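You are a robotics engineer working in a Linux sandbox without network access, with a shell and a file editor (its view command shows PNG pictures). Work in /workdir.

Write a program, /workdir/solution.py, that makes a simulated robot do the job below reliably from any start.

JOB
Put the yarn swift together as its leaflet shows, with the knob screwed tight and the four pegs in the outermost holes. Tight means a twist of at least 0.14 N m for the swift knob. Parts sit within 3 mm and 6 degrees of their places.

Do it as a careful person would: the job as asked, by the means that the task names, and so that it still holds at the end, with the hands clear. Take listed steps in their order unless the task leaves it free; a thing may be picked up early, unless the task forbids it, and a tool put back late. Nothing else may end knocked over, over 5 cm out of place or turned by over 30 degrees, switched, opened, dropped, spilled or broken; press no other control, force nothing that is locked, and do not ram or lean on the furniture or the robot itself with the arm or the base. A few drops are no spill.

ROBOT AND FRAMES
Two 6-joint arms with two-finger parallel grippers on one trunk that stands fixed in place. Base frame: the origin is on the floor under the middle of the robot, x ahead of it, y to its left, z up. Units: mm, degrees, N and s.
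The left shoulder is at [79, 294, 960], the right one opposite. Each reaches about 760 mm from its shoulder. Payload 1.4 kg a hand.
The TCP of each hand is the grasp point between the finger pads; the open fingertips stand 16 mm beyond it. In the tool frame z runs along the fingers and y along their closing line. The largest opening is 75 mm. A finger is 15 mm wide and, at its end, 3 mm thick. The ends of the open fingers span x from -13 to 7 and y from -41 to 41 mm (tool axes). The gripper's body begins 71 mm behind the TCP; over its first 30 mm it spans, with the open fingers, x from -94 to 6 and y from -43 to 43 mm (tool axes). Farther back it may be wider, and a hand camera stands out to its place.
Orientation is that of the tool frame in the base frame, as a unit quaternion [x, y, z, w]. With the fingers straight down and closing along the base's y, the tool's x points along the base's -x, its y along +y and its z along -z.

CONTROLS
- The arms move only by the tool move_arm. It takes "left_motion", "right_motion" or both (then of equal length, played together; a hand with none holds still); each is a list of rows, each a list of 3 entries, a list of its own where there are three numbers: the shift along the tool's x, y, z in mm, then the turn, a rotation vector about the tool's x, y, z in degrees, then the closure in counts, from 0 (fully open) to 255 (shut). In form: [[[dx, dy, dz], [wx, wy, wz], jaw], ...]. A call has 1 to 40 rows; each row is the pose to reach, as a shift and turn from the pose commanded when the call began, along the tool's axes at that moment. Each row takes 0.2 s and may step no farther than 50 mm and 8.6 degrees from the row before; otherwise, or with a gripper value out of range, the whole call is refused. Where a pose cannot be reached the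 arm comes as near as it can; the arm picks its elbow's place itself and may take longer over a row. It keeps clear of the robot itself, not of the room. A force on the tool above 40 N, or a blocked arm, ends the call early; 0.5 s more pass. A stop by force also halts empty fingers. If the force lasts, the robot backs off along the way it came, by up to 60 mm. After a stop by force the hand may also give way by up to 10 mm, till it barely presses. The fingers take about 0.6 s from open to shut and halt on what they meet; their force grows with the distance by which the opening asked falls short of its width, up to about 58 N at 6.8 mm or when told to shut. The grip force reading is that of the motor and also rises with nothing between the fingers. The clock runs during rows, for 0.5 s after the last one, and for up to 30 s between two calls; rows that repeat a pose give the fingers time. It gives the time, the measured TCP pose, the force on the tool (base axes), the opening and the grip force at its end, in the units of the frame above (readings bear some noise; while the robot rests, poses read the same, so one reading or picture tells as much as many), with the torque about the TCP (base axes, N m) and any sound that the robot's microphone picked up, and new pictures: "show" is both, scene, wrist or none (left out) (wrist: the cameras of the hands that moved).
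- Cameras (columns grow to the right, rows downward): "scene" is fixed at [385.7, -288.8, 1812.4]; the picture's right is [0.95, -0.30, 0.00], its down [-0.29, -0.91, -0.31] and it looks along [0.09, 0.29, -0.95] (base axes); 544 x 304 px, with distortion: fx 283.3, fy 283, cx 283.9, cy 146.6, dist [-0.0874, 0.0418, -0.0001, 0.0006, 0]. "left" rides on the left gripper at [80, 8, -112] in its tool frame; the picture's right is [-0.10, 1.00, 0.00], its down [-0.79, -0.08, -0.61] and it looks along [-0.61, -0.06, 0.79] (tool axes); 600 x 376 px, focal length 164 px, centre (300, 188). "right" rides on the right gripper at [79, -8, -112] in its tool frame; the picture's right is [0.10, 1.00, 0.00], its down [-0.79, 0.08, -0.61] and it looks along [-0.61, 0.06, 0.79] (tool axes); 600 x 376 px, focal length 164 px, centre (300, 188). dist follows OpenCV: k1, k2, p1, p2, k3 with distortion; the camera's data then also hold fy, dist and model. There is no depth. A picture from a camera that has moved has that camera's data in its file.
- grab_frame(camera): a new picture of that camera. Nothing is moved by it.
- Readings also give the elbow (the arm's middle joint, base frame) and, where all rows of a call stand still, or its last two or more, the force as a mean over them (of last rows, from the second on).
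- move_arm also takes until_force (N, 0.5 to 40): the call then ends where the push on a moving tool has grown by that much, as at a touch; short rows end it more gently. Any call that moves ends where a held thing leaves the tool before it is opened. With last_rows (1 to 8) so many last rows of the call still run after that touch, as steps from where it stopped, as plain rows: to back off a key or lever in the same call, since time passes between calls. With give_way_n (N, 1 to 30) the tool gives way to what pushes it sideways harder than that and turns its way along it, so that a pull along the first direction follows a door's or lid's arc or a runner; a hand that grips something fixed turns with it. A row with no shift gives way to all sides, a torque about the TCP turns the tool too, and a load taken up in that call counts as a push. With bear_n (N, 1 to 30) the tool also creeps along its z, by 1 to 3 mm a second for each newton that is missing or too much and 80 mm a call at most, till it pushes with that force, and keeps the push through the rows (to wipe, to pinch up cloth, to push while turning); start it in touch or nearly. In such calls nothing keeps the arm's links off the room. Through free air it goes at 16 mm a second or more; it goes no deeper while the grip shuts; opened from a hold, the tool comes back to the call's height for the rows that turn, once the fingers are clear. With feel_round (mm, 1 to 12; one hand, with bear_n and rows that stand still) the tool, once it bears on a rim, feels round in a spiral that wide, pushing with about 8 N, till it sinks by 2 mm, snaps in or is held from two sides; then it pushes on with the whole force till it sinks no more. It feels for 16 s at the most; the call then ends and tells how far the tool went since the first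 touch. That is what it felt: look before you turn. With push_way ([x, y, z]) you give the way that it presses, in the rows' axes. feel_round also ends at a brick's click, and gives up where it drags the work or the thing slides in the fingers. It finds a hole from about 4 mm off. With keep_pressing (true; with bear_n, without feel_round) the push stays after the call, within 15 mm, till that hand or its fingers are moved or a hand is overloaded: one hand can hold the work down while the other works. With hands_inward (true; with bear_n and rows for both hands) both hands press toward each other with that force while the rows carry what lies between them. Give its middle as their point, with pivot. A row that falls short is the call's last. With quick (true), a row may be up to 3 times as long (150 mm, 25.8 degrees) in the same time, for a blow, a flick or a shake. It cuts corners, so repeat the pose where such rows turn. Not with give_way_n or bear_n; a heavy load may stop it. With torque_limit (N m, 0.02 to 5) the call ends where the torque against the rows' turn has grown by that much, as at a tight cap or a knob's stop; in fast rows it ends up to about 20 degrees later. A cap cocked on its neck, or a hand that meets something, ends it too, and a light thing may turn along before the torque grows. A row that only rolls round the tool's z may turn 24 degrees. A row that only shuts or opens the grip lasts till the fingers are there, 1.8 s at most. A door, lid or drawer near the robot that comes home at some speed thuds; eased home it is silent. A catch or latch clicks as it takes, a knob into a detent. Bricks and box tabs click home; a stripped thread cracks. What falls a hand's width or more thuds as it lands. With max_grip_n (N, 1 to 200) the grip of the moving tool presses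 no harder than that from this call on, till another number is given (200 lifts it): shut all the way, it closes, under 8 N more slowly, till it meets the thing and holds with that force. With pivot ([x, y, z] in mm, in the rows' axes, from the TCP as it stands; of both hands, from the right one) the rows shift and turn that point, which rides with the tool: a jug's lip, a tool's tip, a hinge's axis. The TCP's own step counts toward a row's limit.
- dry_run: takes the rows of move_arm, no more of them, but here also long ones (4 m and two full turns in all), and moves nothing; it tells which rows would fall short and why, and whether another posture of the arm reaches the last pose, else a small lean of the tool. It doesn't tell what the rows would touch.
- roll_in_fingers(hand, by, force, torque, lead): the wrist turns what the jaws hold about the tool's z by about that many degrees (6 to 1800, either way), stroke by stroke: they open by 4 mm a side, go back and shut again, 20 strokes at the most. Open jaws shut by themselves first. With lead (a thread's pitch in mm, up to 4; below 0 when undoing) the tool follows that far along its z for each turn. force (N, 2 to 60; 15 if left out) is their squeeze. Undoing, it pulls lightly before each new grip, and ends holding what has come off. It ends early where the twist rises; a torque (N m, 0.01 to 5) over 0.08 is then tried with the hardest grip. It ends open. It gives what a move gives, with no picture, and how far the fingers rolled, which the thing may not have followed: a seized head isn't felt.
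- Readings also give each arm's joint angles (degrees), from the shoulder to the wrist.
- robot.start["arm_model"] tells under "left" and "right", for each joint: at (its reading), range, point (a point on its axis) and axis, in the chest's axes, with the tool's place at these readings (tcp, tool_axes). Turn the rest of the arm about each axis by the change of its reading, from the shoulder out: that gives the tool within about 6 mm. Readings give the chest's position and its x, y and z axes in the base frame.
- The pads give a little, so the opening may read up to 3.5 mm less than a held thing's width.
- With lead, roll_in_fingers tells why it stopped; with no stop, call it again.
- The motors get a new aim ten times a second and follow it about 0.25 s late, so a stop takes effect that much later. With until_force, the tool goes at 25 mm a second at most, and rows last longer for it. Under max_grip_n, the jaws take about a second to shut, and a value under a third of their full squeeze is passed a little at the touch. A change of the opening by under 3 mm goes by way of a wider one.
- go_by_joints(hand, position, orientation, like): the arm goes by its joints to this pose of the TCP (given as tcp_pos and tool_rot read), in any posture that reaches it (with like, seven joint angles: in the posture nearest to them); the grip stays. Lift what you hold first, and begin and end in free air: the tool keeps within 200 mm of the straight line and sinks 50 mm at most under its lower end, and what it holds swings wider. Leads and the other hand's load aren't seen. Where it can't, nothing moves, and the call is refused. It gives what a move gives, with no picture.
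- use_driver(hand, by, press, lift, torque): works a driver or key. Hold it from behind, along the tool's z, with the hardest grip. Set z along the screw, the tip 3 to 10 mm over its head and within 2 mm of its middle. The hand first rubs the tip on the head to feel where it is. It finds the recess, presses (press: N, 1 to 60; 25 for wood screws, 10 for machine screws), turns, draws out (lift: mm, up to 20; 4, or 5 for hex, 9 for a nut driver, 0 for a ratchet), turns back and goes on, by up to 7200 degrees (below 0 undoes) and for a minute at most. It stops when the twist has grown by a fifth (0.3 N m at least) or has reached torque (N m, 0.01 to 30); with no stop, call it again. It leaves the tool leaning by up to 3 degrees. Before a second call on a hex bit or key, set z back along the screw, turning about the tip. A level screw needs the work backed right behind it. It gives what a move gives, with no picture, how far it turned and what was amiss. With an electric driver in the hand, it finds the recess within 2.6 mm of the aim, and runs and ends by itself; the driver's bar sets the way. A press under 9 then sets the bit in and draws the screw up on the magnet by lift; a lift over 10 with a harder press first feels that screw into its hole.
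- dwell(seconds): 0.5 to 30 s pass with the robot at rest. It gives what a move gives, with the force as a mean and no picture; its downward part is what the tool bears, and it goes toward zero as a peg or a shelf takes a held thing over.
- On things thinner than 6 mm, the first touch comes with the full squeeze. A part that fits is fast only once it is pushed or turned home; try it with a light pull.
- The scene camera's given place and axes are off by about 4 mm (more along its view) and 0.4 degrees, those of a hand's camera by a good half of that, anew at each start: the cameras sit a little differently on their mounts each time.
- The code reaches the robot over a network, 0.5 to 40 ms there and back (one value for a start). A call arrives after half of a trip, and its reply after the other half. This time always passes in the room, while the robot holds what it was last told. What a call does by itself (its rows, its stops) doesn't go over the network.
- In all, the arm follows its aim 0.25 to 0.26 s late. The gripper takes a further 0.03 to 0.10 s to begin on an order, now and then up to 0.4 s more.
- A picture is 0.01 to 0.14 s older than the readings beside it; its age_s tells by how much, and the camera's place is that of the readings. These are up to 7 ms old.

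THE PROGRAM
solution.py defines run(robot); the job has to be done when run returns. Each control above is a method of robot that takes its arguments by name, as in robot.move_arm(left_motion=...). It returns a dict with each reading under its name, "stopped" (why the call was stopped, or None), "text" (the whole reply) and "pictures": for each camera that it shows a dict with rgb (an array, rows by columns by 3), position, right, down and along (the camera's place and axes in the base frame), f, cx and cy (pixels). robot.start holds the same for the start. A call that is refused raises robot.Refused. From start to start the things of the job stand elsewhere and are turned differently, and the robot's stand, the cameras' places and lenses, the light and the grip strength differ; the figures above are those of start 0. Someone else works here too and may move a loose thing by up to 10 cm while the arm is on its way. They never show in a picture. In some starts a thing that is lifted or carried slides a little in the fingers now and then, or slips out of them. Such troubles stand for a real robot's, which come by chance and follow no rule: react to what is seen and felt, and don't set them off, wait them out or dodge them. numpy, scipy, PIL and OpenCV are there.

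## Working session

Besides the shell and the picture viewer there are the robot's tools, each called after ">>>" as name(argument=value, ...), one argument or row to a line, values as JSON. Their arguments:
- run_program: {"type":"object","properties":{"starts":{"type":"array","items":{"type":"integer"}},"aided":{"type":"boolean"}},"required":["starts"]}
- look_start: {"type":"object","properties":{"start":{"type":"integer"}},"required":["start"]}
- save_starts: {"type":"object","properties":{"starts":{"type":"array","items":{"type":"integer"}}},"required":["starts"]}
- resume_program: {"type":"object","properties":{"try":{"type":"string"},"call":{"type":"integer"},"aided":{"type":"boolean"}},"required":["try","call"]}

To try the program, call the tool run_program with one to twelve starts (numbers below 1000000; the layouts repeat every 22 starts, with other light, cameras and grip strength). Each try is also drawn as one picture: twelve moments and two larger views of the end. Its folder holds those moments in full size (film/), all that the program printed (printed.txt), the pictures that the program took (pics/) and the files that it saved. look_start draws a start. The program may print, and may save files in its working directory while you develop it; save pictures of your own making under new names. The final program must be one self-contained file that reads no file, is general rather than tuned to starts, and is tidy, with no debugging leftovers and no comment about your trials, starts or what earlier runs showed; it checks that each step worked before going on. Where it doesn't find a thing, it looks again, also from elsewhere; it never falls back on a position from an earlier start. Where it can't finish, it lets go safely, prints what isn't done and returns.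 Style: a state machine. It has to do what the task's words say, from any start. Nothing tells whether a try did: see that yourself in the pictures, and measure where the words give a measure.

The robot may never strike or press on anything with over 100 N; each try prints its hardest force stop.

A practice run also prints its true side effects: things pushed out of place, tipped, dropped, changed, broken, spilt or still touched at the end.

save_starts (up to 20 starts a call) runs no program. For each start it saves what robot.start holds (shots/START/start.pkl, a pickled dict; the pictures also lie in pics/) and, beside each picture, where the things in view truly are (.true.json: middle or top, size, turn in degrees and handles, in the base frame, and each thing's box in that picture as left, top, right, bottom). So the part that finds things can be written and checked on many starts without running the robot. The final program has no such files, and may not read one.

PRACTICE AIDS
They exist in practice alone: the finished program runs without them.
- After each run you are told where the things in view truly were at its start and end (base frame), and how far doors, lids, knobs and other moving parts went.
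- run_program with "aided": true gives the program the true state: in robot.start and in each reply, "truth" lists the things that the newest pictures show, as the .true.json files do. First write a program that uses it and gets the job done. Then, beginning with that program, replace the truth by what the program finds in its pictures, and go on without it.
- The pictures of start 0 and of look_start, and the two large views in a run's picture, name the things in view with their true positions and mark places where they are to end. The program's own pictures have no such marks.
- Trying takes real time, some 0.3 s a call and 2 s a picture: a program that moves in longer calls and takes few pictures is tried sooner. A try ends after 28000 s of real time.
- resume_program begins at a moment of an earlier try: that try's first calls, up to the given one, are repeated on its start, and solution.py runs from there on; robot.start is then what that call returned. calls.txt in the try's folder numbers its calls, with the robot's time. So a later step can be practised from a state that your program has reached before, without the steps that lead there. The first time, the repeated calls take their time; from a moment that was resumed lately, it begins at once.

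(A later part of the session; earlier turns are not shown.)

```bash
cd /workdir && cat src/70_skills.py
```

```text
# --------------------------------------------------------------------------------------- skills

SLIDE = np.array([3., .3, 3., 1., 4., 1.])
LOOSE = np.array([5., 5., 1.5, 3., 3., 2.])
STRIDE = 20
CIRCLES = spin(Z, np.arange(1, 25) * 30.)[:, :2, 0] * np.interp(range(24), (-1, 2, 20, 23), (0, 1, 1, 0))[:, None]
ROSETTE = spin(Z, np.arange(1, 31) * 6.)[:, :, 0] * np.sin(np.arange(1, 31) * np.pi / 6)[:, None]


class Lost(Trouble):
    """A part is not where it was thought to be."""

    def __init__(self, part):
        super().__init__(f'the {part.kind} is not where it was')
        self.part = part


class Worker(Finder):
    """What the hands can do with the parts."""

    def sight(self, hand, part, doubt=SLIDE):
        """Look at a part: it has to show where it is thought to be, unless something hides that place."""
        for width in (1, 2.5):
            fit, riders = self.look(hand, part, np.multiply(doubt, width)), self.riders(part)
            if fit and (fit.shown(*riders) < 2 or fit.match(*riders) > (.25 if part is hand.load else .37)):
                return
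        raise Lost(part)

    def pick(self, plan):
        """Close in on a part, looking on the way, and pinch it."""
        hand, part = plan.hand, plan.part
        first, clear = part.world(), part.shape.height - plan.grasp[2, 3] + 24

        def grasp(height=0.):
            return self.within_reach(hand, above(part.world() @ plan.grasp, height))

        self.make_room(hand)
        self.travel(hand, grasp(clear + 22), part.shape.width + FINGER_ROOM)
        for height in (clear, 0, 0, 0):
            self.sight(hand, part, (1.5, 1.5, 1, 4, 4, 0) if part.parent else LOOSE)
            if norm(part.world()[:3, 3] - first[:3, 3]) > 6:
                raise Trouble(f'the {part.kind} lies elsewhere')
            miss = hand.T[:3, 3] - grasp()[:3, 3]
            if norm(miss[:2]) < 2 and -2 < miss[2] < 1.2:
                break
            hand.line(grasp(height), 8)
        hand.grip(0, rows=6)
        if not -4 < hand.width - part.shape.width < 6:
            raise Lost(part)
        part.doubt(ON_PLANE * 1.5)
        self.sight(hand, part, FREE * 2)
        hand.origin = part.world()
        part.put(part.world(), hand.node, 0)
        rolled = np.degrees(np.arcsin(plan.grasp[2, 1])) * np.sign(plan.grasp[1, 1])
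        hand.load, hand.hold = part, about(apply(part.T, Z * 9), spin(part.T[:3, 0], rolled / 2)) @ part.T

    def let_go(self, hand, parent=None):
        part = hand.load
        hand.grip(part.shape.width + 12)
        part.put(part.world(), parent, FREE * 1.5)
        hand.load = None

    def leave(self, hand, part):
        """Lift the open fingers clear of a part."""
        top = apply(part.world(), part.shape.hull())[:, 2].max()
        self.rise(hand, max(top + 34 - hand.T[2, 3], 10))

    def put_back(self, hand):
        """Set the held part down where it was taken from."""
        part = hand.load
        if norm(part.world()[:2, 3] - hand.origin[:2, 3]) > 15:
            self.rise(hand, max(BOARD_TOP + BOLT_TIP + 12 - part.world()[2, 3], 10))
            self.travel(hand, self.within_reach(hand, above(hand.origin, 30) @ inv(part.T)))
        hand.line(above(hand.origin, -1) @ inv(part.T), 4)
        self.let_go(hand)
        self.leave(hand, part)

    def back_off(self, hand):
        """Open the fingers and lift them from among the things."""
        if hand.adrift or self.clearance(hand.T, hand.width) < 15:
            hand.grip(min(hand.width + 12, OPEN))
            self.rise(hand, 60)

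    def miss(self, hand, seat):
        """Where the held part is, seen from its seat."""
        return untwist(inv(seat()) @ hand.load.world())

    def hover(self, hand, seat, height, offset=1.3, turn=3.):
        """Bring the held part to just above a height over its seat, to within an offset and a turn."""
        part = hand.load
        for margin in (9, 5, 4, 4, 4):
            self.sight(hand, part)
            miss = self.miss(hand, seat)
            if norm(miss[:2]) < offset and abs(miss[5]) < turn and miss[2] < height + 11:
                break
            hand.line(above(seat(), height + margin) @ inv(part.T), 4)

    def approach(self, hand, seat, mouth):
        """Carry the held part over its seat; it meets bolt or hole `mouth` mm above that."""
        if norm(self.miss(hand, seat)[:2]) > 15:
            self.rise(hand, 25)
            self.travel(hand, self.within_reach(hand, above(seat(), mouth + 22) @ inv(hand.load.T)))
        else:
            self.rise(hand, max(mouth + 6 - self.miss(hand, seat)[2], 4))
        self.hover(hand, seat, mouth)

    def feel(self, hand, seat, height, size):
        """Lead the held part to and fro over the bolt's tip, with so light a touch that it slides."""
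        hand.trace(above(shift(size * ROSETTE) @ seat(), height + np.linspace(.5, -3.5, len(ROSETTE))) @ inv(hand.load.T))

    def wiggle(self, hand, seat, height, size):
        """Press the held part down and work it round the bolt, rocking it as it goes."""
        way = twist(CIRCLES @ [(size + 4, 0, 0, 0, 2, 0), (0, size + 4, 0, 2, 0, 0)])
        hand.trace(above(seat(), height + 9) @ way @ shift(-9 * Z) @ inv(hand.load.T), push=-3 * Z, at=seat()[:3, 3])

    def sink(self, hand, seat, goal, search, *sizes):
        """Lower the held part to a height over its seat, searching where it sticks; tells whether it got there."""
        for size in (*sizes, None):
            hand.line(above(seat(), goal - 3) @ inv(hand.load.T), 4)
            self.sight(hand, hand.load)
            miss = self.miss(hand, seat)
            if norm(miss[:2]) > 7:
                break
            if miss[2] < goal + 2.5:
                return True
            if size:
                search(hand, seat, miss[2], size)
        return False

    def thread(self, hand, seat, mouth):
        """Get the hole of the held part over the bolt and slide it down to its seat."""
        for _ in range(4):
            miss = self.miss(hand, seat)
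            if miss[2] > mouth - 4 or norm(miss[:2]) > 7:
                self.approach(hand, seat, mouth)
                if not self.sink(hand, seat, mouth - 6.5, self.feel, 3, 4):
                    continue
            if hand.load.kind in NOTCH:
                hand.line(above(seat(), 21) @ inv(hand.load.T), 5)
                self.hover(hand, seat, 10, 4, .6)
            if self.sink(hand, seat, 0, self.wiggle, 3, 5):
                return
        raise Trouble(f'the {hand.load.kind} does not go down the bolt')

    def catch_thread(self, hand, mouth):
        """Set the held knob on the bolt and turn it till a light pull no longer lifts it."""
        knob, rim = hand.load, mouth
        first, last = self.stroke(hand, inv(knob.T))
        sweep = min(first - last, 70)

        def seat(turned=0.):
            return self.on_bolt(BOLT_TIP - mouth, start - turned)

        def height():
            self.look(hand)
            return self.miss(hand, seat)[2]

        for start in last + sweep + (first - last - sweep) * np.array([.4, 0, .8]):
            self.approach(hand, seat, mouth)
            hand.line(above(seat(), rim - 5) @ inv(knob.T), 3)
            level = height()
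            for size in (2.5, 3.5, 4.5):
                if level > rim - 1.7:
                    hand.trace(shift(size * ROSETTE) @ above(seat(), rim - 4) @ inv(knob.T), push=-1.5 * Z)
                    level = height()
            turn = above(seat(sweep * eased(sweep, 8)), level) @ inv(knob.T)
            hand.trace(turn, push=-5 * Z)
            level = height()
            hand.line(above(hand.T, 3), 3, push=3 * Z)
            if height() < level + 2.5 and norm(self.miss(hand, seat)[:2]) < 4:
                hand.line(above(seat(sweep), level) @ inv(knob.T), 3)
                return
            rim = np.clip(level, mouth - 3, mouth + 3)
        raise Trouble('the knob does not catch the thread')

    @staticmethod
    @contextlib.contextmanager
    def rocking(bar):
        """For the time of a look, allow for a bar being pushed down at one end."""
        known = bar.cov
        bar.doubt((0, 0, 0, 0, 1, 0))
        try:
            yield
        finally:
            bar.T, bar.cov = upright(bar.T), known

    def plug(self, hand, seat, arm):
        """Sweep the held peg's pin over the hole till it drops in, and push it home."""
        peg, sweep = hand.load, 3.5 * np.sin(np.linspace(0, 2 * np.pi, 13)[1:])

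        def measure():
            """The peg's offset from the hole, and how far it stands over its seat."""
            with self.rocking(arm):
                self.sight(hand, arm, (0, 0, 0, 0, 2, 0))
                offset = (peg.world() - seat())[:3, 3] * (1, 1, 0)
                return offset, self.miss(hand, seat)[2] if norm(offset) < 4 else np.inf

        depth = measure()[1] if norm(self.miss(hand, seat)[:3]) < PIN else np.inf
        for _ in range(3):
            if depth > 11.5:
                self.approach(hand, seat, PIN)
                hand.line(above(seat(), 9) @ inv(peg.T), 3)
            along, across = arm.world()[:3, :2].T
            aim_off = np.zeros(3)
            for aside in np.outer((0, 0, 1.3, -1.3), across):
                if depth > 11.5:
                    hand.trace(shift(np.outer(sweep, along) + aside + aim_off) @ above(seat(), 9) @ inv(peg.T))
                    offset, depth = measure()
                    aim_off = np.clip(aim_off + .7 * (aside - offset), -3.5, 3.5)
            for push in (3, 6):
                if depth < 11.5:
                    hand.line(above(seat(), -push) @ inv(peg.T), 3)
                    depth = measure()[1]
                    if depth < 2 + push / 3:
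                        return
        raise Trouble('the peg does not go into its hole')

    def pull(self, part):
        """Hook the shut fingers behind a bar that lies far off and draw it nearer; tells whether that could be done."""
        T, best, ways = part.world(), None, np.arange(0, 130, STRIDE)
        inward = T[:3, 1] * -np.sign(T[0, 1])

        def stride(start, offset):
            """The bar's pose after one more stride: off its middle, the hook also turns it."""
            turn = np.degrees(STRIDE / part.shape.length) * np.tanh(offset / 30) * np.cross(T[:3, 0], inward)[2] * 1.3
            return shift(inward * STRIDE) @ about(apply(start, X * offset), spin(Z, turn)) @ start

        def free(at):
            return self.gaps(apply(above(at, np.array([8, 45])), part.shape.hull()), [part]).min() > 3

        offset, heading, pitch, roll = grid(range(-200, 201, 20), range(-30, 31, 15), range(30, 56, 5), (-90, 0, 90)).T
        R = aim(bearing(-inward) + heading, pitch) @ spin(Z, roll)
        behind = part.shape.width / 2 + 5 + 15 * np.tan(np.radians(pitch + 8))
        starts = pose(R, T[:3, 3] + np.outer(offset, T[:3, 0]) - np.outer(behind, inward) + Z * 3.5 - R @ (2, 0, 16))
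        for hand in self.hands:
            room = np.minimum(hand.calibration.inverse(starts)[1], hand.calibration.inverse(above(starts, 22))[1])
            cost = np.where(room > 4, 14 / np.maximum(room, 4) + abs(offset) / 30 + pitch / 12, np.inf)
            for i in np.argsort(cost):
                if cost[i] - ways[-1] / 15 >= (best[0] if best else np.inf):
                    break
                if self.clearance(starts[i], 0) > -2.5 and free(stride(T, offset[i])):
                    clear = self.clearance(above(shift(np.outer(ways + 6, inward)) @ starts[i], 3), 0, [part]) > 2
                    way = ways[np.cumprod(clear) > 0].max(initial=0)
                    if way and (best is None or cost[i] - way / 15 < best[0]):
                        best = cost[i] - way / 15, hand, starts[i], offset[i], way
        if best is None:
            return False
        _, hand, start, offset, way = best
        self.make_room(hand)
        self.travel(hand, self.within_reach(hand, above(start, 40)), 0)
        for height in (20, 0, 0, 0):
            self.sight(hand, part, ON_PLANE * 5)
            if norm(part.world()[:3, 3] - T[:3, 3]) > 6:
                raise Trouble(f'the {part.kind} lies elsewhere')
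            if hand.T[2, 3] < start[2, 3] + 1.5:
                break
            hand.line(above(start, height), 8)
        gone = 0
        while gone < way and free(stride(part.world(), offset)):
            gone += STRIDE
            hand.line(shift(inward * (gone + 5) - Z * 2) @ start, 7, push=inward * 2 - Z * 3)
            part.put(stride(part.world(), offset), None, (3, 1, 0, 0, 0, 0))
            part.doubt((0, 5, 0, 0, 0, 2.5), part.world() @ shift(X * offset))
            self.look(hand, part, ON_PLANE * 6)
        hand.line(self.within_reach(hand, shift(inward * (gone - 6) + Z * 25) @ start))
        self.sight(hand, part, (6, 20, 0, 0, 0, 5))
        return True

    def turn_arms(self, angle):
        """Straddle a spoke with the fingers and lead it round the bolt."""
        lower, best = self.things['lower'], None
        turning = self.riders(lower)
        spokes = [0, 180] + [90, 270] * (self.things['upper'] in turning)
        spoke, radius, heading, pitch = grid(spokes, (80, 110, 140), (0, 180), range(-10, 41, 10)).T
        R = aim(heading, pitch)
        holds = pose(spin(Z, spoke)) @ pose(R, np.outer(radius, X) + Z * 6 - R @ (2, 0, 16))
        for share in (1, 2, 3, 4):
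            arc = lower.world() @ pose(spin(Z, np.linspace(0, angle / share, 7)))[:, None] @ holds
            for hand in self.hands:
                room = np.minimum(hand.calibration.inverse(arc)[1].min(0),
                                  hand.calibration.inverse(above(arc[[0, -1]], 25))[1].min(0))
                cost = np.where(room > 6, 40 / np.maximum(room, 6) + abs(pitch - 15) / 30 - radius / 100, np.inf)
                for i in np.argsort(cost):
                    if cost[i] >= (best[0] if best else np.inf):
                        break
                    if self.clearance(arc[0, i], 46) > 1 and self.clearance(arc[:, i], 46, turning).min() > 4:
                        best = cost[i], hand, holds[i]
            if best:
                break
        else:
            raise Trouble('no hand can turn the arms')
        _, hand, hold = best
        self.make_room(hand)
        self.travel(hand, self.within_reach(hand, above(lower.world() @ hold, 40)), 46)
        for height in (18, 0):
            self.sight(hand, lower, Z_TURN * 4)
            hand.line(above(lower.world() @ hold, height), 8)
        hand.grip(33)
        arc = lower.world() @ pose(spin(Z, angle / share * eased(abs(angle / share), 5)))
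        hand.trace(arc @ hold)
        lower.T = lower.T @ pose(spin(Z, angle / share))
        lower.doubt(Z_TURN * 2)
        self.things['base'].doubt(ON_PLANE * 2)
        hand.grip(42)
        self.rise(hand, 35)
        self.sight(hand, lower, Z_TURN * 8)

    def on_bolt(self, height, yaw=0.):
        return shift(self.things['base'].world()[:3, 3] + Z * height) @ pose(spin(Z, yaw))

    def stroke(self, hand, hold):
        """The first and last yaw of the widest clockwise turn of the knob that a hand can follow."""
        yaws = bearing(self.on_bolt(0)[:3, 3] - hand.kinematics.points[0]) - bearing(-hold[:3, 0]) + np.arange(-90, 91, 4)
        tools = self.on_bolt(72, yaws) @ hold
        room = np.minimum(hand.calibration.inverse(tools)[1], hand.calibration.inverse(above(tools, 20))[1] + 4)
        blocked = np.flatnonzero(np.r_[1, (room < 10) | (self.clearance(tools, 44, [self.things['knob']]) < 1), 1])
        i = np.argmax(np.diff(blocked))
        return yaws[max(blocked[i + 1] - 2, 0)], yaws[blocked[i]]

    def tighten(self):
        """Screw the knob down, stroke by stroke, till it takes more than the twist that is asked."""
        knob, base = self.things['knob'], self.things['base']

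        def merit(option):
            _, hold, first, last = option
            return min(first - last, 160) - 60 * abs(hold[2, 0] + .25)

        holds = above(grasps('knob')[0][:26:2], 2)
        hand, hold, first, last = max(((hand, hold, *self.stroke(hand, hold)) for hand in self.hands for hold in holds),
                                      key=merit)
        if first - last < 24:
            raise Trouble('no hand can turn the knob')

        def tools(start, end, rate=7.5):
            return self.on_bolt(knob.T[2, 3], np.linspace(start, end, int(abs(end - start) / rate) + 2)[1:]) @ hold

        self.make_room(hand)
        self.travel(hand, self.within_reach(hand, self.on_bolt(knob.T[2, 3] + 35, first) @ hold), 46)
        yaw, snug, idle = first, False, [.06]
        for _ in range(int(3200 / (first - last)) + 6):
            base.doubt((1, 1, 0, 0, 0, 6 if snug else 2))
            self.sight(hand, knob, FREE * 2)
            hand.line(self.on_bolt(knob.T[2, 3], yaw) @ hold, 6)
            hand.grip(0, 22 if snug else 13, rows=3)
            if abs(hand.width - knob.shape.width) > 4:
                raise Trouble('the fingers did not meet the knob')
            pieces = int((first - last) / (46 if knob.T[2, 3] > 73.5 else 16)) + 1
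            for end in yaw - np.arange(6, 19, 3) if snug else np.linspace(first, last, pieces + 1)[1:]:
                hand.trace(tools(yaw, end, 3 if snug else 7.5), push=-5 * Z)
                knob.T[2, 3] = max(knob.T[2, 3] - (yaw - end) / 360, 72.5)
                yaw, torque = end, hand.torque[2] - np.median(idle)
                if torque > (.18 if snug else .08):
                    break
                idle += [] if snug else [hand.torque[2]]
            if snug and torque > .16:
                hand.trace(tools(yaw, yaw), 2, jaw=jaw_for(46))
                self.rise(hand, 35)
                self.sight(hand, knob, FREE)
                self.find_feet([self.view])
                return
            snug = torque > .08
            back = (first + last) / 2 + 10 if snug else first
            hand.trace(tools(yaw, back), 3, jaw=jaw_for(46))
            yaw = back
            knob.doubt((0, 0, .3, 0, 0, 0))
        raise Trouble('the knob does not get tight')
```

```bash
cd /workdir && cat src/80_job.py
```

```text
# -------------------------------------------------------------------------------------- the job

STACK = dict(foot=0, spacer=20, lower=42, upper=42, washer=60, knob=72)
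ANY_YAW = np.arange(0, 360, 15.)
EASY = 5.5
TRIES = 7


class Job(Worker):
    """The leaflet's steps as a state machine: each state is a method that returns the next one."""

    def __init__(self, robot):
        super().__init__(robot)
        self.done, self.failures, self.moves = set(), collections.Counter(), collections.Counter()
        self.step, self.trouble = 'survey', None
        self.plan = self.holder = self.place = None

    def run(self):
        state = self.begin
        while state:
            try:
                state = state()
            except (Trouble, self.robot.Refused) as trouble:
                self.trouble = trouble
                self.failures[self.step] += 1
                if state == self.give_up:
                    break
                state = self.recover if self.failures[self.step] < TRIES else self.give_up
        if self.left_to_do():
            print(f'Not done: {", ".join(self.left_to_do())}; {self.trouble}.')

    def left_to_do(self):
        return [step for step in ('survey', *STACK, 'tightening', *PEGS, 'inspection') if step not in self.done]

    def mouth(self):
        """How far over its seat the present part meets the bolt or the hole."""
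        return PIN if self.step in PEGS else BOLT_TIP - STACK[self.step] - NOTCH.get(self.step, 0)

    def seat(self):
        return self.holder.world() @ self.place

    def seats(self):
        """Where the present part may go: what it would ride on, its pose on that, and a cost."""
        base, lower, upper = (self.things[name] for name in ('base', 'lower', 'upper'))
        if self.step in PEGS:
            taken = [self.things[peg].world()[:3, 3] for peg in PEGS if peg in self.done]
            return [(arm, pose(spin(Z, yaw), (x, 0, arm.shape.height - PIN)), 0)
                    for arm in (lower, upper) for x in (-OUTER_HOLE, OUTER_HOLE) for yaw in ANY_YAW
                    if all(norm(apply(arm.world(), X * x) - place) > 20 for place in taken)]
        if self.step in ('foot', 'upper'):
            return [(base if self.step == 'foot' else lower, pose(spin(Z, yaw)), 0) for yaw in (90, 270)]
        if self.step == 'lower':
            aside = 105 if upper.world()[1, 3] > 0 else 75
            return [(base, inv(base.world()) @ self.on_bolt(STACK['lower'], yaw), abs(wrap(yaw - aside, 180)) / 5)
                    for yaw in ANY_YAW if self.arms_clear(np.array([yaw]))]
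        return [(base, pose(spin(Z, yaw), Z * STACK[self.step]), 0) for yaw in ANY_YAW]

    def arms_clear(self, yaws):
        """Whether the crossed arms pass everything that isn't part of the swift at these yaws."""
        base, arms = self.things['base'], [self.things['lower'], self.things['upper']]
        cross = self.on_bolt(STACK['lower'], np.r_[yaws, yaws + 90])
        own = self.riders(base) + arms
        return self.gaps(apply(cross, SHAPES['lower'].hull()), own).min() > 6

    def planned(self):
        """Work out how to take the present part to a seat; tells whether there is a way."""
        holders, places, costs = zip(*self.seats())
        seats = np.array([holder.world() @ place for holder, place in zip(holders, places)])
        lift = self.mouth() + NOTCH.get(self.step, 0) + 10
        self.plan = self.best_plan(self.things[self.step], seats, lift, np.array(costs), self.failures[self.step] // 2 * 3)
        if self.plan:
            self.holder, self.place = holders[self.plan.seat], places[self.plan.seat]
        return self.plan is not None

    def skew(self):
        """By how much the arms have to turn to lie over the feet."""
        lower, upper = self.things['lower'], self.things['upper']
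        play = wrap(bearing(upper.T[:3, 0]), 90) if upper.parent is lower else 0
        return -wrap(bearing(lower.T[:3, 0]) + play / 2, 90)

    def may_turn(self, angle):
        return self.arms_clear(bearing(self.things['lower'].world()[:3, 0]) + np.linspace(0, angle, 2 + int(abs(angle) / 3)))

    def turn_by(self, angle):
        lower = self.things['lower']
        for _ in range(6):
            before = bearing(lower.T[:3, 0])
            self.turn_arms(angle)
            angle -= wrap(bearing(lower.T[:3, 0]) - before)
            if abs(angle) < 8:
                return

    def set_down(self, hand):
        """Leave the held part on the bolt or in its hole if it has got that far, else put it back."""
        part, miss = hand.load, self.miss(hand, self.seat)
        if norm(miss[:2]) < 5 and miss[2] < self.mouth() - 5:
            self.let_go(hand, self.holder)
            self.leave(hand, part)
        else:
            self.put_back(hand)

    def regain(self, part):
        """Look for a lost part from above: first where it was, with what it rides on, then everywhere."""
        bottom = part.lineage()[-1]
        hand = self.hands[int(part.world()[1, 3] < 0)]
        riders = self.riders(bottom)
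        for _ in itertools.islice(self.overlook(hand), 1, 2):
            for sigma in ((6, 6, 0, 0, 0, 4), (35, 35, 0, 0, 0, 18)) if len(riders) > 1 else ():
                fit = self.look(hand, bottom, sigma)
                if fit and fit.match(*riders) > .6:
                    if fit.shown(part) < 5 or fit.match(part) > .35:
                        return
                    bottom = part
                    break
        self.search(next(name for name, thing in self.things.items() if thing is bottom))

    # The states

    def begin(self):
        self.survey()
        self.done.add('survey')
        return self.choose

    def choose(self):
        """Go on with the first step that isn't done."""
        if not self.left_to_do():
            return self.withdraw
        self.step = self.left_to_do()[0]
        return dict(survey=self.begin, tightening=self.screw_down, inspection=self.inspect).get(self.step, self.fetch)

    def fetch(self):
        if self.step not in self.things:
            self.search(self.step)
        if not self.planned() or self.plan.cost > EASY and not self.moves[self.step]:
            return self.bring_in_reach
        self.pick(self.plan)
        return self.insert

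    def bring_in_reach(self):
        """Turn the arms out of the way, or draw a far bar nearer."""
        lower, part, plan = self.things['lower'], self.things[self.step], self.plan
        self.moves[self.step] += 1
        if self.moves[self.step] < 6:
            now = lower.T
            for angle in sorted(self.skew() + np.arange(-90, 91, 22.5), key=lambda a: abs(a) - 40 * (a == self.skew())):
                if 'lower' in self.done and abs(angle) > 8 and self.may_turn(angle):
                    lower.T = now @ pose(spin(Z, angle))
                    helps, lower.T = self.planned() and (plan is None or self.plan.cost < plan.cost - 3), now
                    if helps and (self.plan.cost < EASY or not part.shape.boxes):
                        self.turn_by(angle)
                        return self.fetch
            if part.shape.boxes and self.pull(part):
                return self.fetch
        if plan is None:
            raise Trouble(f'no hand can take the {self.step} to its place')
        return self.fetch

    def insert(self):
        hand = self.plan.hand
        if self.step in PEGS:
            self.plug(hand, self.seat, self.holder)
        elif self.step == 'knob':
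            self.catch_thread(hand, self.mouth())
        else:
            self.thread(hand, self.seat, self.mouth())
        self.let_go(hand, self.holder)
        return self.verify

    def verify(self):
        """See that the part sits where it belongs now that it is let go."""
        hand, part, place = self.plan.hand, self.plan.part, self.place
        if self.step == 'knob':
            place = above(place, np.clip(part.T[2, 3] - place[2, 3], 0, self.mouth()))
        elif self.step == 'lower':
            place = pose(upright(part.T)[:3, :3], place[:3, 3])
        part.put(self.holder.world() @ place, self.holder, (.6, .6, .8, .7, .7, 1))
        with self.rocking(self.holder):
            self.sight(hand, part, (1, 1, 4, 1, 1, 2))
        self.leave(hand, part)
        if norm(part.T[:3, 3] - place[:3, 3]) > 4.5 or lean(part.T) > 6:
            raise Trouble(f'the {self.step} does not sit right')
        if self.step == 'lower':
            place = pose(upright(part.T)[:3, :3], place[:3, 3])
        part.put(self.holder.world() @ place, self.holder, (.6, .6, .3, *[.7 * (self.step in PEGS)] * 2, 0))
        self.done.add(self.step)
        return self.choose

    def screw_down(self):
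        self.tighten()
        self.done.add('tightening')
        return self.choose

    def inspect(self):
        """Turn the arms over the feet and look the swift over from both sides."""
        for _ in range(4):
            if abs(self.skew()) < 2:
                break
            self.turn_arms(self.skew())
        views = [view for hand in self.hands for view in itertools.islice(self.overlook(hand), 1, 2)]
        self.find_feet(views)
        fit = Fit(views, list(self.things.values()), (2,))
        for name in ('foot', 'lower', 'upper', 'knob', *PEGS):
            if fit.shown(self.things[name]) > 8 and fit.match(self.things[name]) < .3:
                raise Trouble(f'the {name} does not show in its place')
        if abs(self.skew()) > 3.5:
            raise Trouble('the arms do not lie over the feet')
        self.done.add('inspection')
        return self.choose

    def recover(self):
        """After a trouble: go on with a part that is still held, else draw back and find what is lost."""
        lost = self.trouble.part if isinstance(self.trouble, Lost) else None
        for hand in self.hands:
            part = hand.load
            if part and hand.width < part.shape.width - 6:
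                part.put(upright(above(part.world(), BOARD_TOP - part.world()[2, 3])), None, 0)
                hand.load, lost = None, part
            elif part and self.failures[self.step] % 2 and lost is None:
                return self.insert
            elif part:
                self.set_down(hand)
            self.back_off(hand)
        if lost:
            self.regain(lost)
        return self.choose

    def withdraw(self):
        for hand in self.hands:
            self.park(hand)

    def give_up(self):
        for hand in self.hands:
            if hand.load:
                self.set_down(hand)
            self.back_off(hand)
        return self.withdraw()


def run(robot):
    Job(robot).run()
```

```bash
cd /workdir && cat src/10_math.py src/20_shapes.py
```

```text
"""Puts a yarn swift together as its leaflet shows.

The joints are soft and their readings lie, so all places are measured with the hand cameras:
each picture is matched against the edges of the known parts, which corrects both the places of
the parts and an error model of the arm. Units are mm and degrees; poses are 4 x 4 matrices in a
world frame that is tied to the parts board.
"""
import collections
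import contextlib
import copy
import itertools

import cv2
import numpy as np
from scipy.spatial.transform import Rotation

X, Y, Z = np.eye(3)
inv, norm = np.linalg.inv, np.linalg.norm


class Trouble(Exception):
    """A step did not work out."""


class Stopped(Trouble):
    """The robot ended a move early."""


# ---------------------------------------------------------------------------------------- poses

def unit(v):
    return v / (norm(v, axis=-1, keepdims=True) + 1e-12)


def rot(v):
    """Rotation matrices of rotation vectors."""
    v = np.asarray(v, float)
    return Rotation.from_rotvec(v.reshape(-1, 3), degrees=True).as_matrix().reshape(v.shape + (3,))


def spin(axis, angle):
    return rot(np.multiply.outer(angle, axis))


def pose(R=np.eye(3), p=(0, 0, 0)):
    T = np.zeros(np.broadcast_shapes(np.shape(R)[:-2], np.shape(p)[:-1]) + (4, 4))
    T[..., :3, :3], T[..., :3, 3], T[..., 3, 3] = R, p, 1
    return T


def shift(p):
    return pose(p=p)


def twist(x):
    """The pose of a shift and a rotation vector."""
    x = np.asarray(x, float)
    return pose(rot(x[..., 3:]), x[..., :3])


def untwist(T):
    return np.concatenate([T[..., :3, 3], Rotation.from_matrix(T[..., :3, :3]).as_rotvec(degrees=True)], -1)


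def about(point, R):
    """The motion that turns by R round a point."""
    return shift(point) @ pose(R) @ shift(-np.asarray(point))


def apply(T, points):
    moved = np.atleast_2d(points) @ T[..., :3, :3].swapaxes(-1, -2) + T[..., None, :3, 3]
    return moved[..., 0, :] if np.ndim(points) == 1 else moved


def frame(axes, origin):
    return pose(Rotation.from_matrix(np.transpose(axes)).as_matrix(), origin)


def between(A, B, shares):
    """Poses on the straight way from A to B."""
    return A @ twist(np.multiply.outer(shares, untwist(inv(A) @ B)))


def above(T, height):
    return shift(np.multiply.outer(height, Z)) @ T


def eased(length, speed):
    """Shares of a way, one a row, that begin and end slowly."""
    n = int(length / speed * 1.5) + 2
    return .5 - .5 * np.cos(np.pi * np.arange(1, n + 1) / n)


def bearing(v):
    return np.degrees(np.arctan2(v[..., 1], v[..., 0]))


def wrap(angle, period=360):
    return (angle + period / 2) % period - period / 2


def lean(T):
    return np.degrees(np.arccos(np.clip(T[2, 2], -1, 1)))


def upright(T):
    """The pose T without its lean."""
    return pose(spin(Z, bearing(T[:3, 0])), T[:3, 3])


def aim(heading, pitch, roll=0.):
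    """Tool axes with the fingers down, then leant toward the heading by pitch, and sideways by roll."""
    return spin(Z, heading) @ spin(-Y, pitch) @ np.diag([-1., 1., -1.]) @ spin(X, roll)


def grid(*axes):
    return np.array(list(itertools.product(*axes)), float)


def root(cov):
    values, vectors = np.linalg.eigh(cov)
    return vectors * np.sqrt(np.maximum(values, 0))


# ---------------------------------------------------------------------------------------- parts

TABLE_TOP, BOARD_TOP = 740., 749.
BOARD_HALF = np.array([400.1, 149.8])
BOLT_TIP = 82.
PIN = 16.
NOTCH = dict(foot=10., upper=9.)
OUTER_HOLE = 200.
WEIGHTS = dict(foot=1.15, spacer=.25, lower=1.8, upper=1.8)

UNKNOWN, BLUE, BIRCH, BEECH, WALNUT, NYLON, BLACK, STEEL, HOLE = range(9)
COLOURS = np.array([[128, 128, 128], [105, 128, 142], [190, 168, 122], [180, 142, 90], [125, 85, 62],
                    [215, 212, 200], [50, 50, 52], [128, 128, 128], [60, 40, 22]], float)


class Shape:
    """Boxes and upright cylinders, with the edges that a camera sees of them."""

    def __init__(self, length, width, height):
        self.length, self.width, self.height = length, width, height
        self.boxes, self.rounds, self.holes, self.edges = [], [], [], []

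    @staticmethod
    def segment(a, b, step=4.):
        a, b = np.array(a, float), np.array(b, float)
        n = max(3, round(norm(b - a) / step))
        return a + np.outer(np.arange(n) + .5, b - a) / n, np.tile((b - a) / n, (n, 1))

    def ring(self, x, z, radius, n):
        out = spin(Z, np.arange(n) * 360 / n)
        self.edges.append((out[:, :, 0] * radius + (x, 0, z), out[:, :, 1] * 2 * np.pi * radius / n))

    def prism(self, outline, half):
        for (x0, z0), (x1, z1) in zip(outline, outline[1:] + outline[:1]):
            self.edges += [self.segment((x0, y, z0), (x1, y, z1)) for y in (-half, half)]
            self.edges.append(self.segment((x0, -half, z0), (x0, half, z0)))

    def hole(self, x, z, radius):
        self.holes.append((x, z, radius))
        self.ring(x, z, radius, 14)

    def round(self, radius, low, high, material, rims=()):
        self.rounds.append((radius, low, high, material))
        for z in rims:
            self.ring(0, z, radius, 28)

    def outline(self, eye):
        """Points and tangents of all edges, with the flanks of the cylinders as seen from the eye."""
        edges = list(self.edges)
        for radius, low, high, _ in self.rounds:
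            half = np.degrees(np.arccos(radius / max(norm(eye[:2]), radius)))
            for foot in spin(Z, bearing(eye) + np.array([-half, half]))[:, :, 0] * radius:
                edges.append(self.segment(foot + Z * low, foot + Z * high, 3.))
        return np.vstack([p for p, _ in edges]), np.vstack([t for _, t in edges])

    def cast(self, eye, rays):
        """For each ray: how far it goes, the material that it meets and whether that faces up."""
        depth, material, top = np.full(len(rays), np.inf), np.zeros(len(rays), int), np.zeros(len(rays), bool)
        with np.errstate(all='ignore'):
            spans = []
            for low, high, stuff in self.boxes:
                a, b = (low - eye) / rays, (high - eye) / rays
                near = np.minimum(a, b)
                spans.append((near.max(1), np.maximum(a, b).min(1), near[:, 2], stuff))
            square, middle = (rays[:, :2] ** 2).sum(1), -rays[:, :2] @ eye[:2]
            for radius, low, high, stuff in self.rounds:
                half = np.sqrt(middle ** 2 - square * (eye[:2] @ eye[:2] - radius ** 2))
                a, b = (low - eye[2]) / rays[:, 2], (high - eye[2]) / rays[:, 2]
                cap = np.minimum(a, b)
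                spans.append((np.maximum((middle - half) / square, cap),
                              np.minimum((middle + half) / square, np.maximum(a, b)), cap, stuff))
            for enter, leave, cap, stuff in spans:
                hit = (enter < leave) & (enter > 0) & (enter < depth)
                depth[hit], material[hit], top[hit] = enter[hit], stuff, (enter == cap)[hit]
            met = eye + rays * depth[:, None]
            for x, z, radius in self.holes:
                through = eye + rays * ((z - eye[2]) / rays[:, 2:])
                material[top & (abs(met[:, 2] - z) < 1.5) & (np.hypot(through[:, 0] - x, through[:, 1]) < radius)] = HOLE
        return depth, material, top

    def distance(self, points):
        gaps = [abs(points - np.add(low, high) / 2) - np.subtract(high, low) / 2 for low, high, _ in self.boxes]
        gaps += [np.stack([norm(points[..., :2], axis=-1) - radius,
                           abs(points[..., 2] - (low + high) / 2) - (high - low) / 2], -1)
                 for radius, low, high, _ in self.rounds]
        return np.min([norm(np.maximum(g, 0), axis=-1) + np.minimum(g.max(-1), 0) for g in gaps], 0)

    def hull(self):
        """Points that stand for the shape when it is carried past other things."""
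        half = self.width / 2
        if self.boxes:
            return grid(np.linspace(-.5, .5, self.length // 14) * self.length, (-half, half), (0, self.height))
        around = spin(Z, np.arange(0, 360, 60))[:, :, 0] * half
        return np.vstack([around + Z * z for z in np.linspace(0, self.height, 2 + self.height // 25)])


def notched_bar(length, width, height, notch, notch_up, material, holes):
    shape = Shape(length, width, height)
    end, side, gap, low, high, middle = length / 2 - .1, width / 2 - .1, notch / 2 + .1, .85, height - .3, height / 2
    whole, cut = (low, high) if notch_up else (high, low)
    shape.prism([(-end, whole), (end, whole), (end, cut), (gap, cut), (gap, middle), (-gap, middle), (-gap, cut),
                 (-end, cut)], side)
    shape.boxes += [((-end, -side, low), (-gap, side, high), material), ((gap, -side, low), (end, side, high), material),
                    ((-gap - 1, -side, min(whole, middle)), (gap + 1, side, max(whole, middle)), material)]
    for x, radius in holes:
        shape.hole(x, middle if notch_up and x == 0 else high, radius)
    return shape


def disc(radius, height, below, above, bore, material):
    """A short cylinder whose rounded rims show `below` and `above` mm inside its faces."""
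    shape = Shape(2 * radius, 2 * radius, height)
    shape.round(radius, below, height - above, material, (below, height - above))
    if bore:
        shape.hole(0, height, bore)
    return shape


def make_shapes():
    holes = [(0, 4.1)] + [(x * side, 3.85) for x in (120, 160, OUTER_HOLE) for side in (-1, 1)]
    base = notched_bar(220, 36, 20, 36.7, True, WALNUT, [])
    base.round(3.3, 10, BOLT_TIP, STEEL)
    peg = Shape(13.7, 13.7, 126)
    peg.round(3.8, 0, PIN, WALNUT)
    peg.round(6.85, PIN, 110, WALNUT, (PIN,))
    peg.round(8.5, 115, 121, WALNUT)
    rack = Shape(200, 32, 20)
    rack.prism([(-100.2, 0), (100.2, 0), (100.2, 20.1), (-100.2, 20.1)], 16.1)
    rack.boxes.append(((-100.2, -16.1, 0), (100.2, 16.1, 20.1), BIRCH))
    board = Shape(800, 300, 0)
    corners = np.c_[BOARD_HALF * [(-1, -1), (1, -1), (1, 1), (-1, 1)], np.zeros(4)]
    board.edges += [Shape.segment(a, b, 6.) for a, b in zip(corners, np.roll(corners, 1, 0))]
    board.boxes += [(corners[0] - Z * .2, corners[2], BLUE), (corners[0] - Z * 9, corners[2] - Z * .2, BIRCH),
                    (corners[0] - (16, 16, 12), corners[2] + (16, 16, -9), BIRCH)]
    return dict(board=board, rack=rack, base=base, peg=peg,
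                foot=notched_bar(220, 36, 20, 36.7, False, WALNUT, [(0, 4.4)]),
                lower=notched_bar(440, 30, 18, 30.6, True, BEECH, holes),
                upper=notched_bar(440, 30, 18, 30.6, False, BEECH, holes),
                spacer=disc(18., 22, 1.46, .35, 4.1, NYLON),
                washer=disc(13.85, 12, 1., .3, 4.25, WALNUT),
                knob=disc(15.2, 20, 1., 2.2, 0, BLACK))


SHAPES = make_shapes()


class Node:
    """A pose relative to a parent, with its uncertainty and the correction of a fit under way."""

    def __init__(self, T, parent=None, sigma=0., kind=None):
        self.T, self.parent, self.kind = T, parent, kind
        self.cov = np.diag(np.square(sigma) * np.ones(6))
        self.fix = np.zeros(6)

    @property
    def shape(self):
        return SHAPES[self.kind]

    def world(self):
        local = self.T @ twist(self.fix) if self.fix.any() else self.T
        return local if self.parent is None else self.parent.world() @ local

    def lineage(self):
        return [self] + (self.parent.lineage() if self.parent else [])

    def doubt(self, sigma, axes=None):
        """Add uncertainty, given in the node's own axes or in those of a world pose."""
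        T = np.eye(4) if axes is None else inv(self.world()) @ axes
        R = T[:3, :3]
        spread = np.block([[R, np.radians(np.cross(T[:3, 3], R.T).T)], [np.zeros((3, 3)), R]]) * sigma
        self.cov = self.cov + spread @ spread.T

    def put(self, T, parent, sigma):
        """Place the node at the world pose T, to ride on the parent from now on."""
        self.T, self.parent = T if parent is None else inv(parent.world()) @ T, parent
        self.cov = np.diag(np.square(sigma) * np.ones(6))
```

```bash
cd /workdir && cat src/30_vision.py
```

```text
# --------------------------------------------------------------------------------------- vision

TINTS = np.array([[1 / 3, 1 / 3, 1 / 3], [1, 0, -1], [-.5, 1, -.5]], np.float32).T
SCATTER = np.vstack([np.zeros(6), np.random.default_rng(0).normal(size=(1500, 6))])


def tints(rgb):
    """Log brightness and two log colour ratios; their differences don't depend on the light."""
    return np.log(np.maximum(rgb, 0) + 6) @ TINTS


def sample(image, uv):
    return cv2.remap(image, uv.astype(np.float32), None, cv2.INTER_CUBIC, borderMode=cv2.BORDER_REPLICATE)


def select(edges, which):
    return {key: value[which] for key, value in edges.items()}


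class View:
    """One picture, taken from the pose of a node."""

    def __init__(self, picture, node):
        self.node, self.f, self.centre = node, picture['f'], np.array([picture['cx'] - .5, picture['cy'] - .5])
        rgb = picture['rgb']
        if picture.get('dist') is not None:
            lens, plain = (np.array([[self.f, 0, self.centre[0]], [0, f, self.centre[1]], [0, 0, 1]])
                           for f in (picture.get('fy', self.f), self.f))
            rgb = cv2.undistort(rgb, lens, np.array(picture['dist'], float), None, plain)
        self.rgb = rgb.astype(np.float32)
        self.soft = cv2.GaussianBlur(self.rgb, (0, 0), .7)
        self.slopes, self.hidden = {}, np.ones(rgb.shape[:2], np.uint8)
        self.hidden[3:-3, 3:-3] = 0

    def project(self, points):
        seen = apply(inv(self.node.world()), points)
        return seen[..., :2] / np.maximum(seen[..., 2:], 1.) * self.f + self.centre, seen

    def pixels(self, uv):
        rows, columns = self.hidden.shape
        return (uv[..., 1] + .5).clip(0, rows - 1).astype(int), (uv[..., 0] + .5).clip(0, columns - 1).astype(int)

    def shows(self, uv, hulls=()):
        """Whether these pixels are neither left out nor behind one of the hulls."""
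        hidden = self.hidden.copy()
        for points in hulls:
            self.hide(points, hidden)
        return hidden[self.pixels(uv)] == 0

    def hide(self, points, mask=None):
        """Leave out what lies behind the convex hull of these points."""
        uv, seen = self.project(points)
        if (seen[:, 2] > 1).any():
            hull = cv2.convexHull(np.round(uv[seen[:, 2] > 1].clip(-9000, 9000)).astype(np.int32))
            cv2.polylines(cv2.fillConvexPoly(self.hidden if mask is None else mask, hull, 1), [hull], True, 1, 3)

    def cast(self, things, uv):
        camera = self.node.world()
        rays = unit(np.c_[(uv - self.centre) / self.f, np.ones(len(uv))] @ camera[:3, :3].T)
        depth, material, top = np.full(len(uv), np.inf), np.zeros(len(uv), int), np.ones(len(uv), bool)
        for thing in things:
            into = inv(thing.world())
            d, m, t = thing.shape.cast(apply(into, camera[:3, 3]), rays @ into[:3, :3].T)
            hit = d < depth
            depth[hit], material[hit], top[hit] = d[hit], m[hit], t[hit]
        return depth, material, top

    def facing(self, points, tangents):
        """Pixels of edge points, the normals there and the length that each stands for."""
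        uv, seen = self.project(points)
        along = (self.project(points + tangents * .01)[0] - uv) * 100
        return uv, unit(along[:, ::-1] * (-1, 1)), norm(along, axis=1) * (seen[:, 2] > 25)

    def edges(self, things, of=None):
        """The edges that the picture should show, with the change of tint expected across each."""
        eye, parts = self.node.world()[:3, 3], []
        for index, thing in enumerate(things):
            if of is None or thing in of:
                T = thing.world()
                points, tangents = thing.shape.outline(apply(inv(T), eye))
                parts.append((apply(T, points), tangents @ T[:3, :3].T, np.full(len(points), index)))
        points, tangents, owner = (np.concatenate(column) for column in zip(*parts))
        uv, normal, span = self.facing(points, tangents)
        e = dict(point=points, uv=uv, normal=normal, owner=owner, weight=np.minimum(span / 4, 1))
        e = select(e, (span > 0) & self.shows(uv))
        e = select(e, self.cast(things, e['uv'])[0] > norm(e['point'] - eye, axis=1) - 1.)
        beside = e['uv'] + np.multiply.outer([-.8, .8, -2.2, 2.2], e['normal'])
        material, top = (a.reshape(4, -1) for a in self.cast(things, beside.reshape(-1, 2))[1:])
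        tint = np.log(COLOURS[material] * np.where(top | (material == HOLE), 1, .75)[..., None]) @ TINTS
        e['expect'] = (tint[1] - tint[0]) * ~np.isin(material[:2], (UNKNOWN, STEEL)).any(0)[:, None]
        alone = ((material[:2] == material[2:]) & (top[:2] == top[2:])).all(0)
        e['weight'] *= np.where(alone, 1, .25) * np.where(material[0] != material[1], 1, .25 * (top[0] != top[1]))
        return select(e, e['weight'] > 0)

    def measure(self, e, reach):
        """Offsets and scores of the three likeliest edges within reach of each expected one."""
        steps = np.arange(-reach - 2, reach + 2.01, .5)
        uv = e['uv'][:, None] + steps[:, None] * e['normal'][:, None]
        along = e['normal'][:, None, ::-1] * (-1, 1)
        profile = sum(sample(self.soft, uv + k * along) for k in (-1, 0, 1)) / 3
        slope = norm(profile[:, 2:] - profile[:, :-2], axis=2)
        before, here, after = slope[:, 2:-4], slope[:, 3:-3], slope[:, 4:-2]
        tint = tints(profile)
        change = tint[:, 8:] - tint[:, :-8]
        size, wanted = norm(change, axis=2), norm(e['expect'], axis=1)[:, None]
        alike = np.einsum('nsk,nk->ns', unit(change), unit(e['expect']))
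        score = np.where(wanted > 0, np.clip(2 * alike - .6, 0, 1) * np.minimum(size / np.maximum(.6 * wanted, .15), 1),
                         np.minimum(2 * size, .6))
        score *= (here >= before) * (here > after) * np.clip((here - 2) / 6, 0, 1)
        score *= self.shows(uv[:, 2:-6]) * self.shows(uv[:, 6:-2])
        score *= np.sqrt(here / (cv2.dilate(here, np.ones((1, 11))) + 1e-6))
        offset = steps[4:-4] + np.clip(.25 * (before - after) / np.minimum(before - 2 * here + after, -1e-6), -.5, .5)
        best = np.argsort(-score, axis=1)[:, :3]
        return np.take_along_axis(offset, best, 1), np.take_along_axis(score, best, 1)

    def agreement(self, e, points, blur):
        """How much of the edges e the picture bears out at each of several sets of points."""
        if blur not in self.slopes:
            tint = cv2.GaussianBlur(tints(self.rgb), (0, 0), blur)
            self.slopes[blur] = np.dstack([cv2.Sobel(tint, -1, 1, 0), cv2.Sobel(tint, -1, 0, 1)]) * blur * .47
            self.slopes[blur][self.hidden > 0] = 0
        probe = unit(e['expect']) / np.maximum(norm(e['expect'], axis=1), .3)[:, None]
        probe = np.hstack([probe * e['normal'][:, :1], probe * e['normal'][:, 1:]])
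        found = np.einsum('knc,nc->kn', self.slopes[blur][self.pixels(self.project(points)[0])], probe)
        return np.tanh(found) @ e['weight']


def align(views, things, node):
    """Search the node's uncertainty coarsely for the pose that suits the pictures best."""
    carries_camera = node in views[0].node.lineage()
    moved = [thing for thing in things if (node in thing.lineage()) != carries_camera]
    spread, unspread = root(node.cov), np.linalg.pinv(node.cov, 1e-9)
    for scale, blur in ((1.3, 3.), (.5, 2.), (.2, 1.3)):
        edges = [view.edges(things, moved) for view in views]
        edges = [select(e, e['weight'] * norm(e['expect'], axis=1) > .05) for e in edges]
        count = sum(len(e['uv']) for e in edges)
        if count < 6:
            return
        edges = [select(e, slice(None, None, 1 + count // 300)) for e in edges]
        fixes = node.fix + scale * SCATTER @ spread.T
        now = node.world()
        motions = now @ inv(twist(node.fix)) @ twist(fixes) @ inv(now)
        score = sum(view.agreement(e, apply(inv(motions) if carries_camera else motions, e['point']), blur)
                    for view, e in zip(views, edges) if len(e['uv'])) / sum(e['weight'].sum() for e in edges)
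        node.fix = fixes[np.argmax(score - .003 * ((fixes @ unspread) * fixes).sum(1))]


class Fit:
    """The corrections of all uncertain nodes, or only of some, that lay the things' edges on those seen."""

    def __init__(self, views, things, reaches=(5, 3, 2), *only):
        self.views, self.things, self.only = views, things, only or None
        lineages = (item.lineage() for item in things + [view.node for view in views])
        self.nodes = [node for node in only or dict.fromkeys(itertools.chain(*lineages)) if node.cov.any()]
        self.roots = [root(node.cov) for node in self.nodes]
        self.x = np.concatenate([np.linalg.pinv(r, 1e-5) @ node.fix for r, node in zip(self.roots, self.nodes)])
        self.information = np.eye(len(self.x))
        self.seen, self.matched = np.zeros((2, len(things)))
        for reach in reaches:
            self.improve(reach)
        for node in self.nodes:
            node.fix = np.zeros(6)

    def rates(self, view, e):
        """How far each edge moves across itself in the picture, for each unknown."""
        seen = view.project(e['point'])[1]
        pull = np.c_[e['normal'], -(e['normal'] * seen[:, :2]).sum(1) / seen[:, 2]] * view.f / seen[:, 2:]
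        pull = pull @ view.node.world()[:3, :3].T
        columns = []
        for node, spread in zip(self.nodes, self.roots):
            T = node.world()
            sign = np.array([node in t.lineage() for t in self.things], float)[e['owner']] - (node in view.node.lineage())
            moment = np.radians(np.cross(e['point'] - T[:3, 3], pull))
            columns.append(np.c_[pull @ T[:3, :3], moment @ T[:3, :3]] @ spread * sign[:, None])
        return np.hstack(columns)

    def improve(self, reach):
        found = [(view, view.edges(self.things, self.only)) for view in self.views]
        found = [(self.rates(view, e), *view.measure(e, reach), e['weight'], e['owner'])
                 for view, e in found if len(e['uv'])]
        if not found:
            return
        rates, offsets, scores, weight, owner = (np.concatenate(column) for column in zip(*found))
        step, rows = np.zeros(len(self.x)), np.arange(len(rates))
        for width in np.geomspace(reach * .8, max(.5, reach * .2), 7):
            trust = scores / (1 + ((offsets - (rates @ step)[:, None]) / width) ** 2) ** 2
            chosen = rows, trust.argmax(1)
            gain = trust[chosen] * weight / max(width, .7) ** 2
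            self.information = rates.T @ (rates * gain[:, None]) + np.eye(len(step))
            step = np.linalg.solve(self.information, rates.T @ (gain * offsets[chosen]) - self.x)
        self.x += step
        for node, spread, x in zip(self.nodes, self.roots, self.x.reshape(-1, 6)):
            node.fix = spread @ x
        good = (abs(offsets[chosen] - rates @ step) < 1) & (scores[chosen] > .25)
        self.seen, self.matched = (np.bincount(owner, w, len(self.things)) for w in (weight, weight * good))

    def shown(self, *things):
        """How much edge of these things the pictures should show, in pieces of four pixels."""
        return sum(self.seen[self.things.index(thing)] for thing in things)

    def match(self, *things):
        """The share of that edge which was found."""
        return sum(self.matched[self.things.index(thing)] for thing in things) / (self.shown(*things) + 1e-6)

    def corrected(self, node):
        i = self.nodes.index(node)
        return node.T @ twist(self.roots[i] @ self.x[6 * i:6 * i + 6])

    def keep(self):
        cov = inv(self.information)
        for i, (node, spread) in enumerate(zip(self.nodes, self.roots)):
            node.T = self.corrected(node)
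            node.cov = spread @ cov[6 * i:6 * i + 6, 6 * i:6 * i + 6] @ spread.T
```

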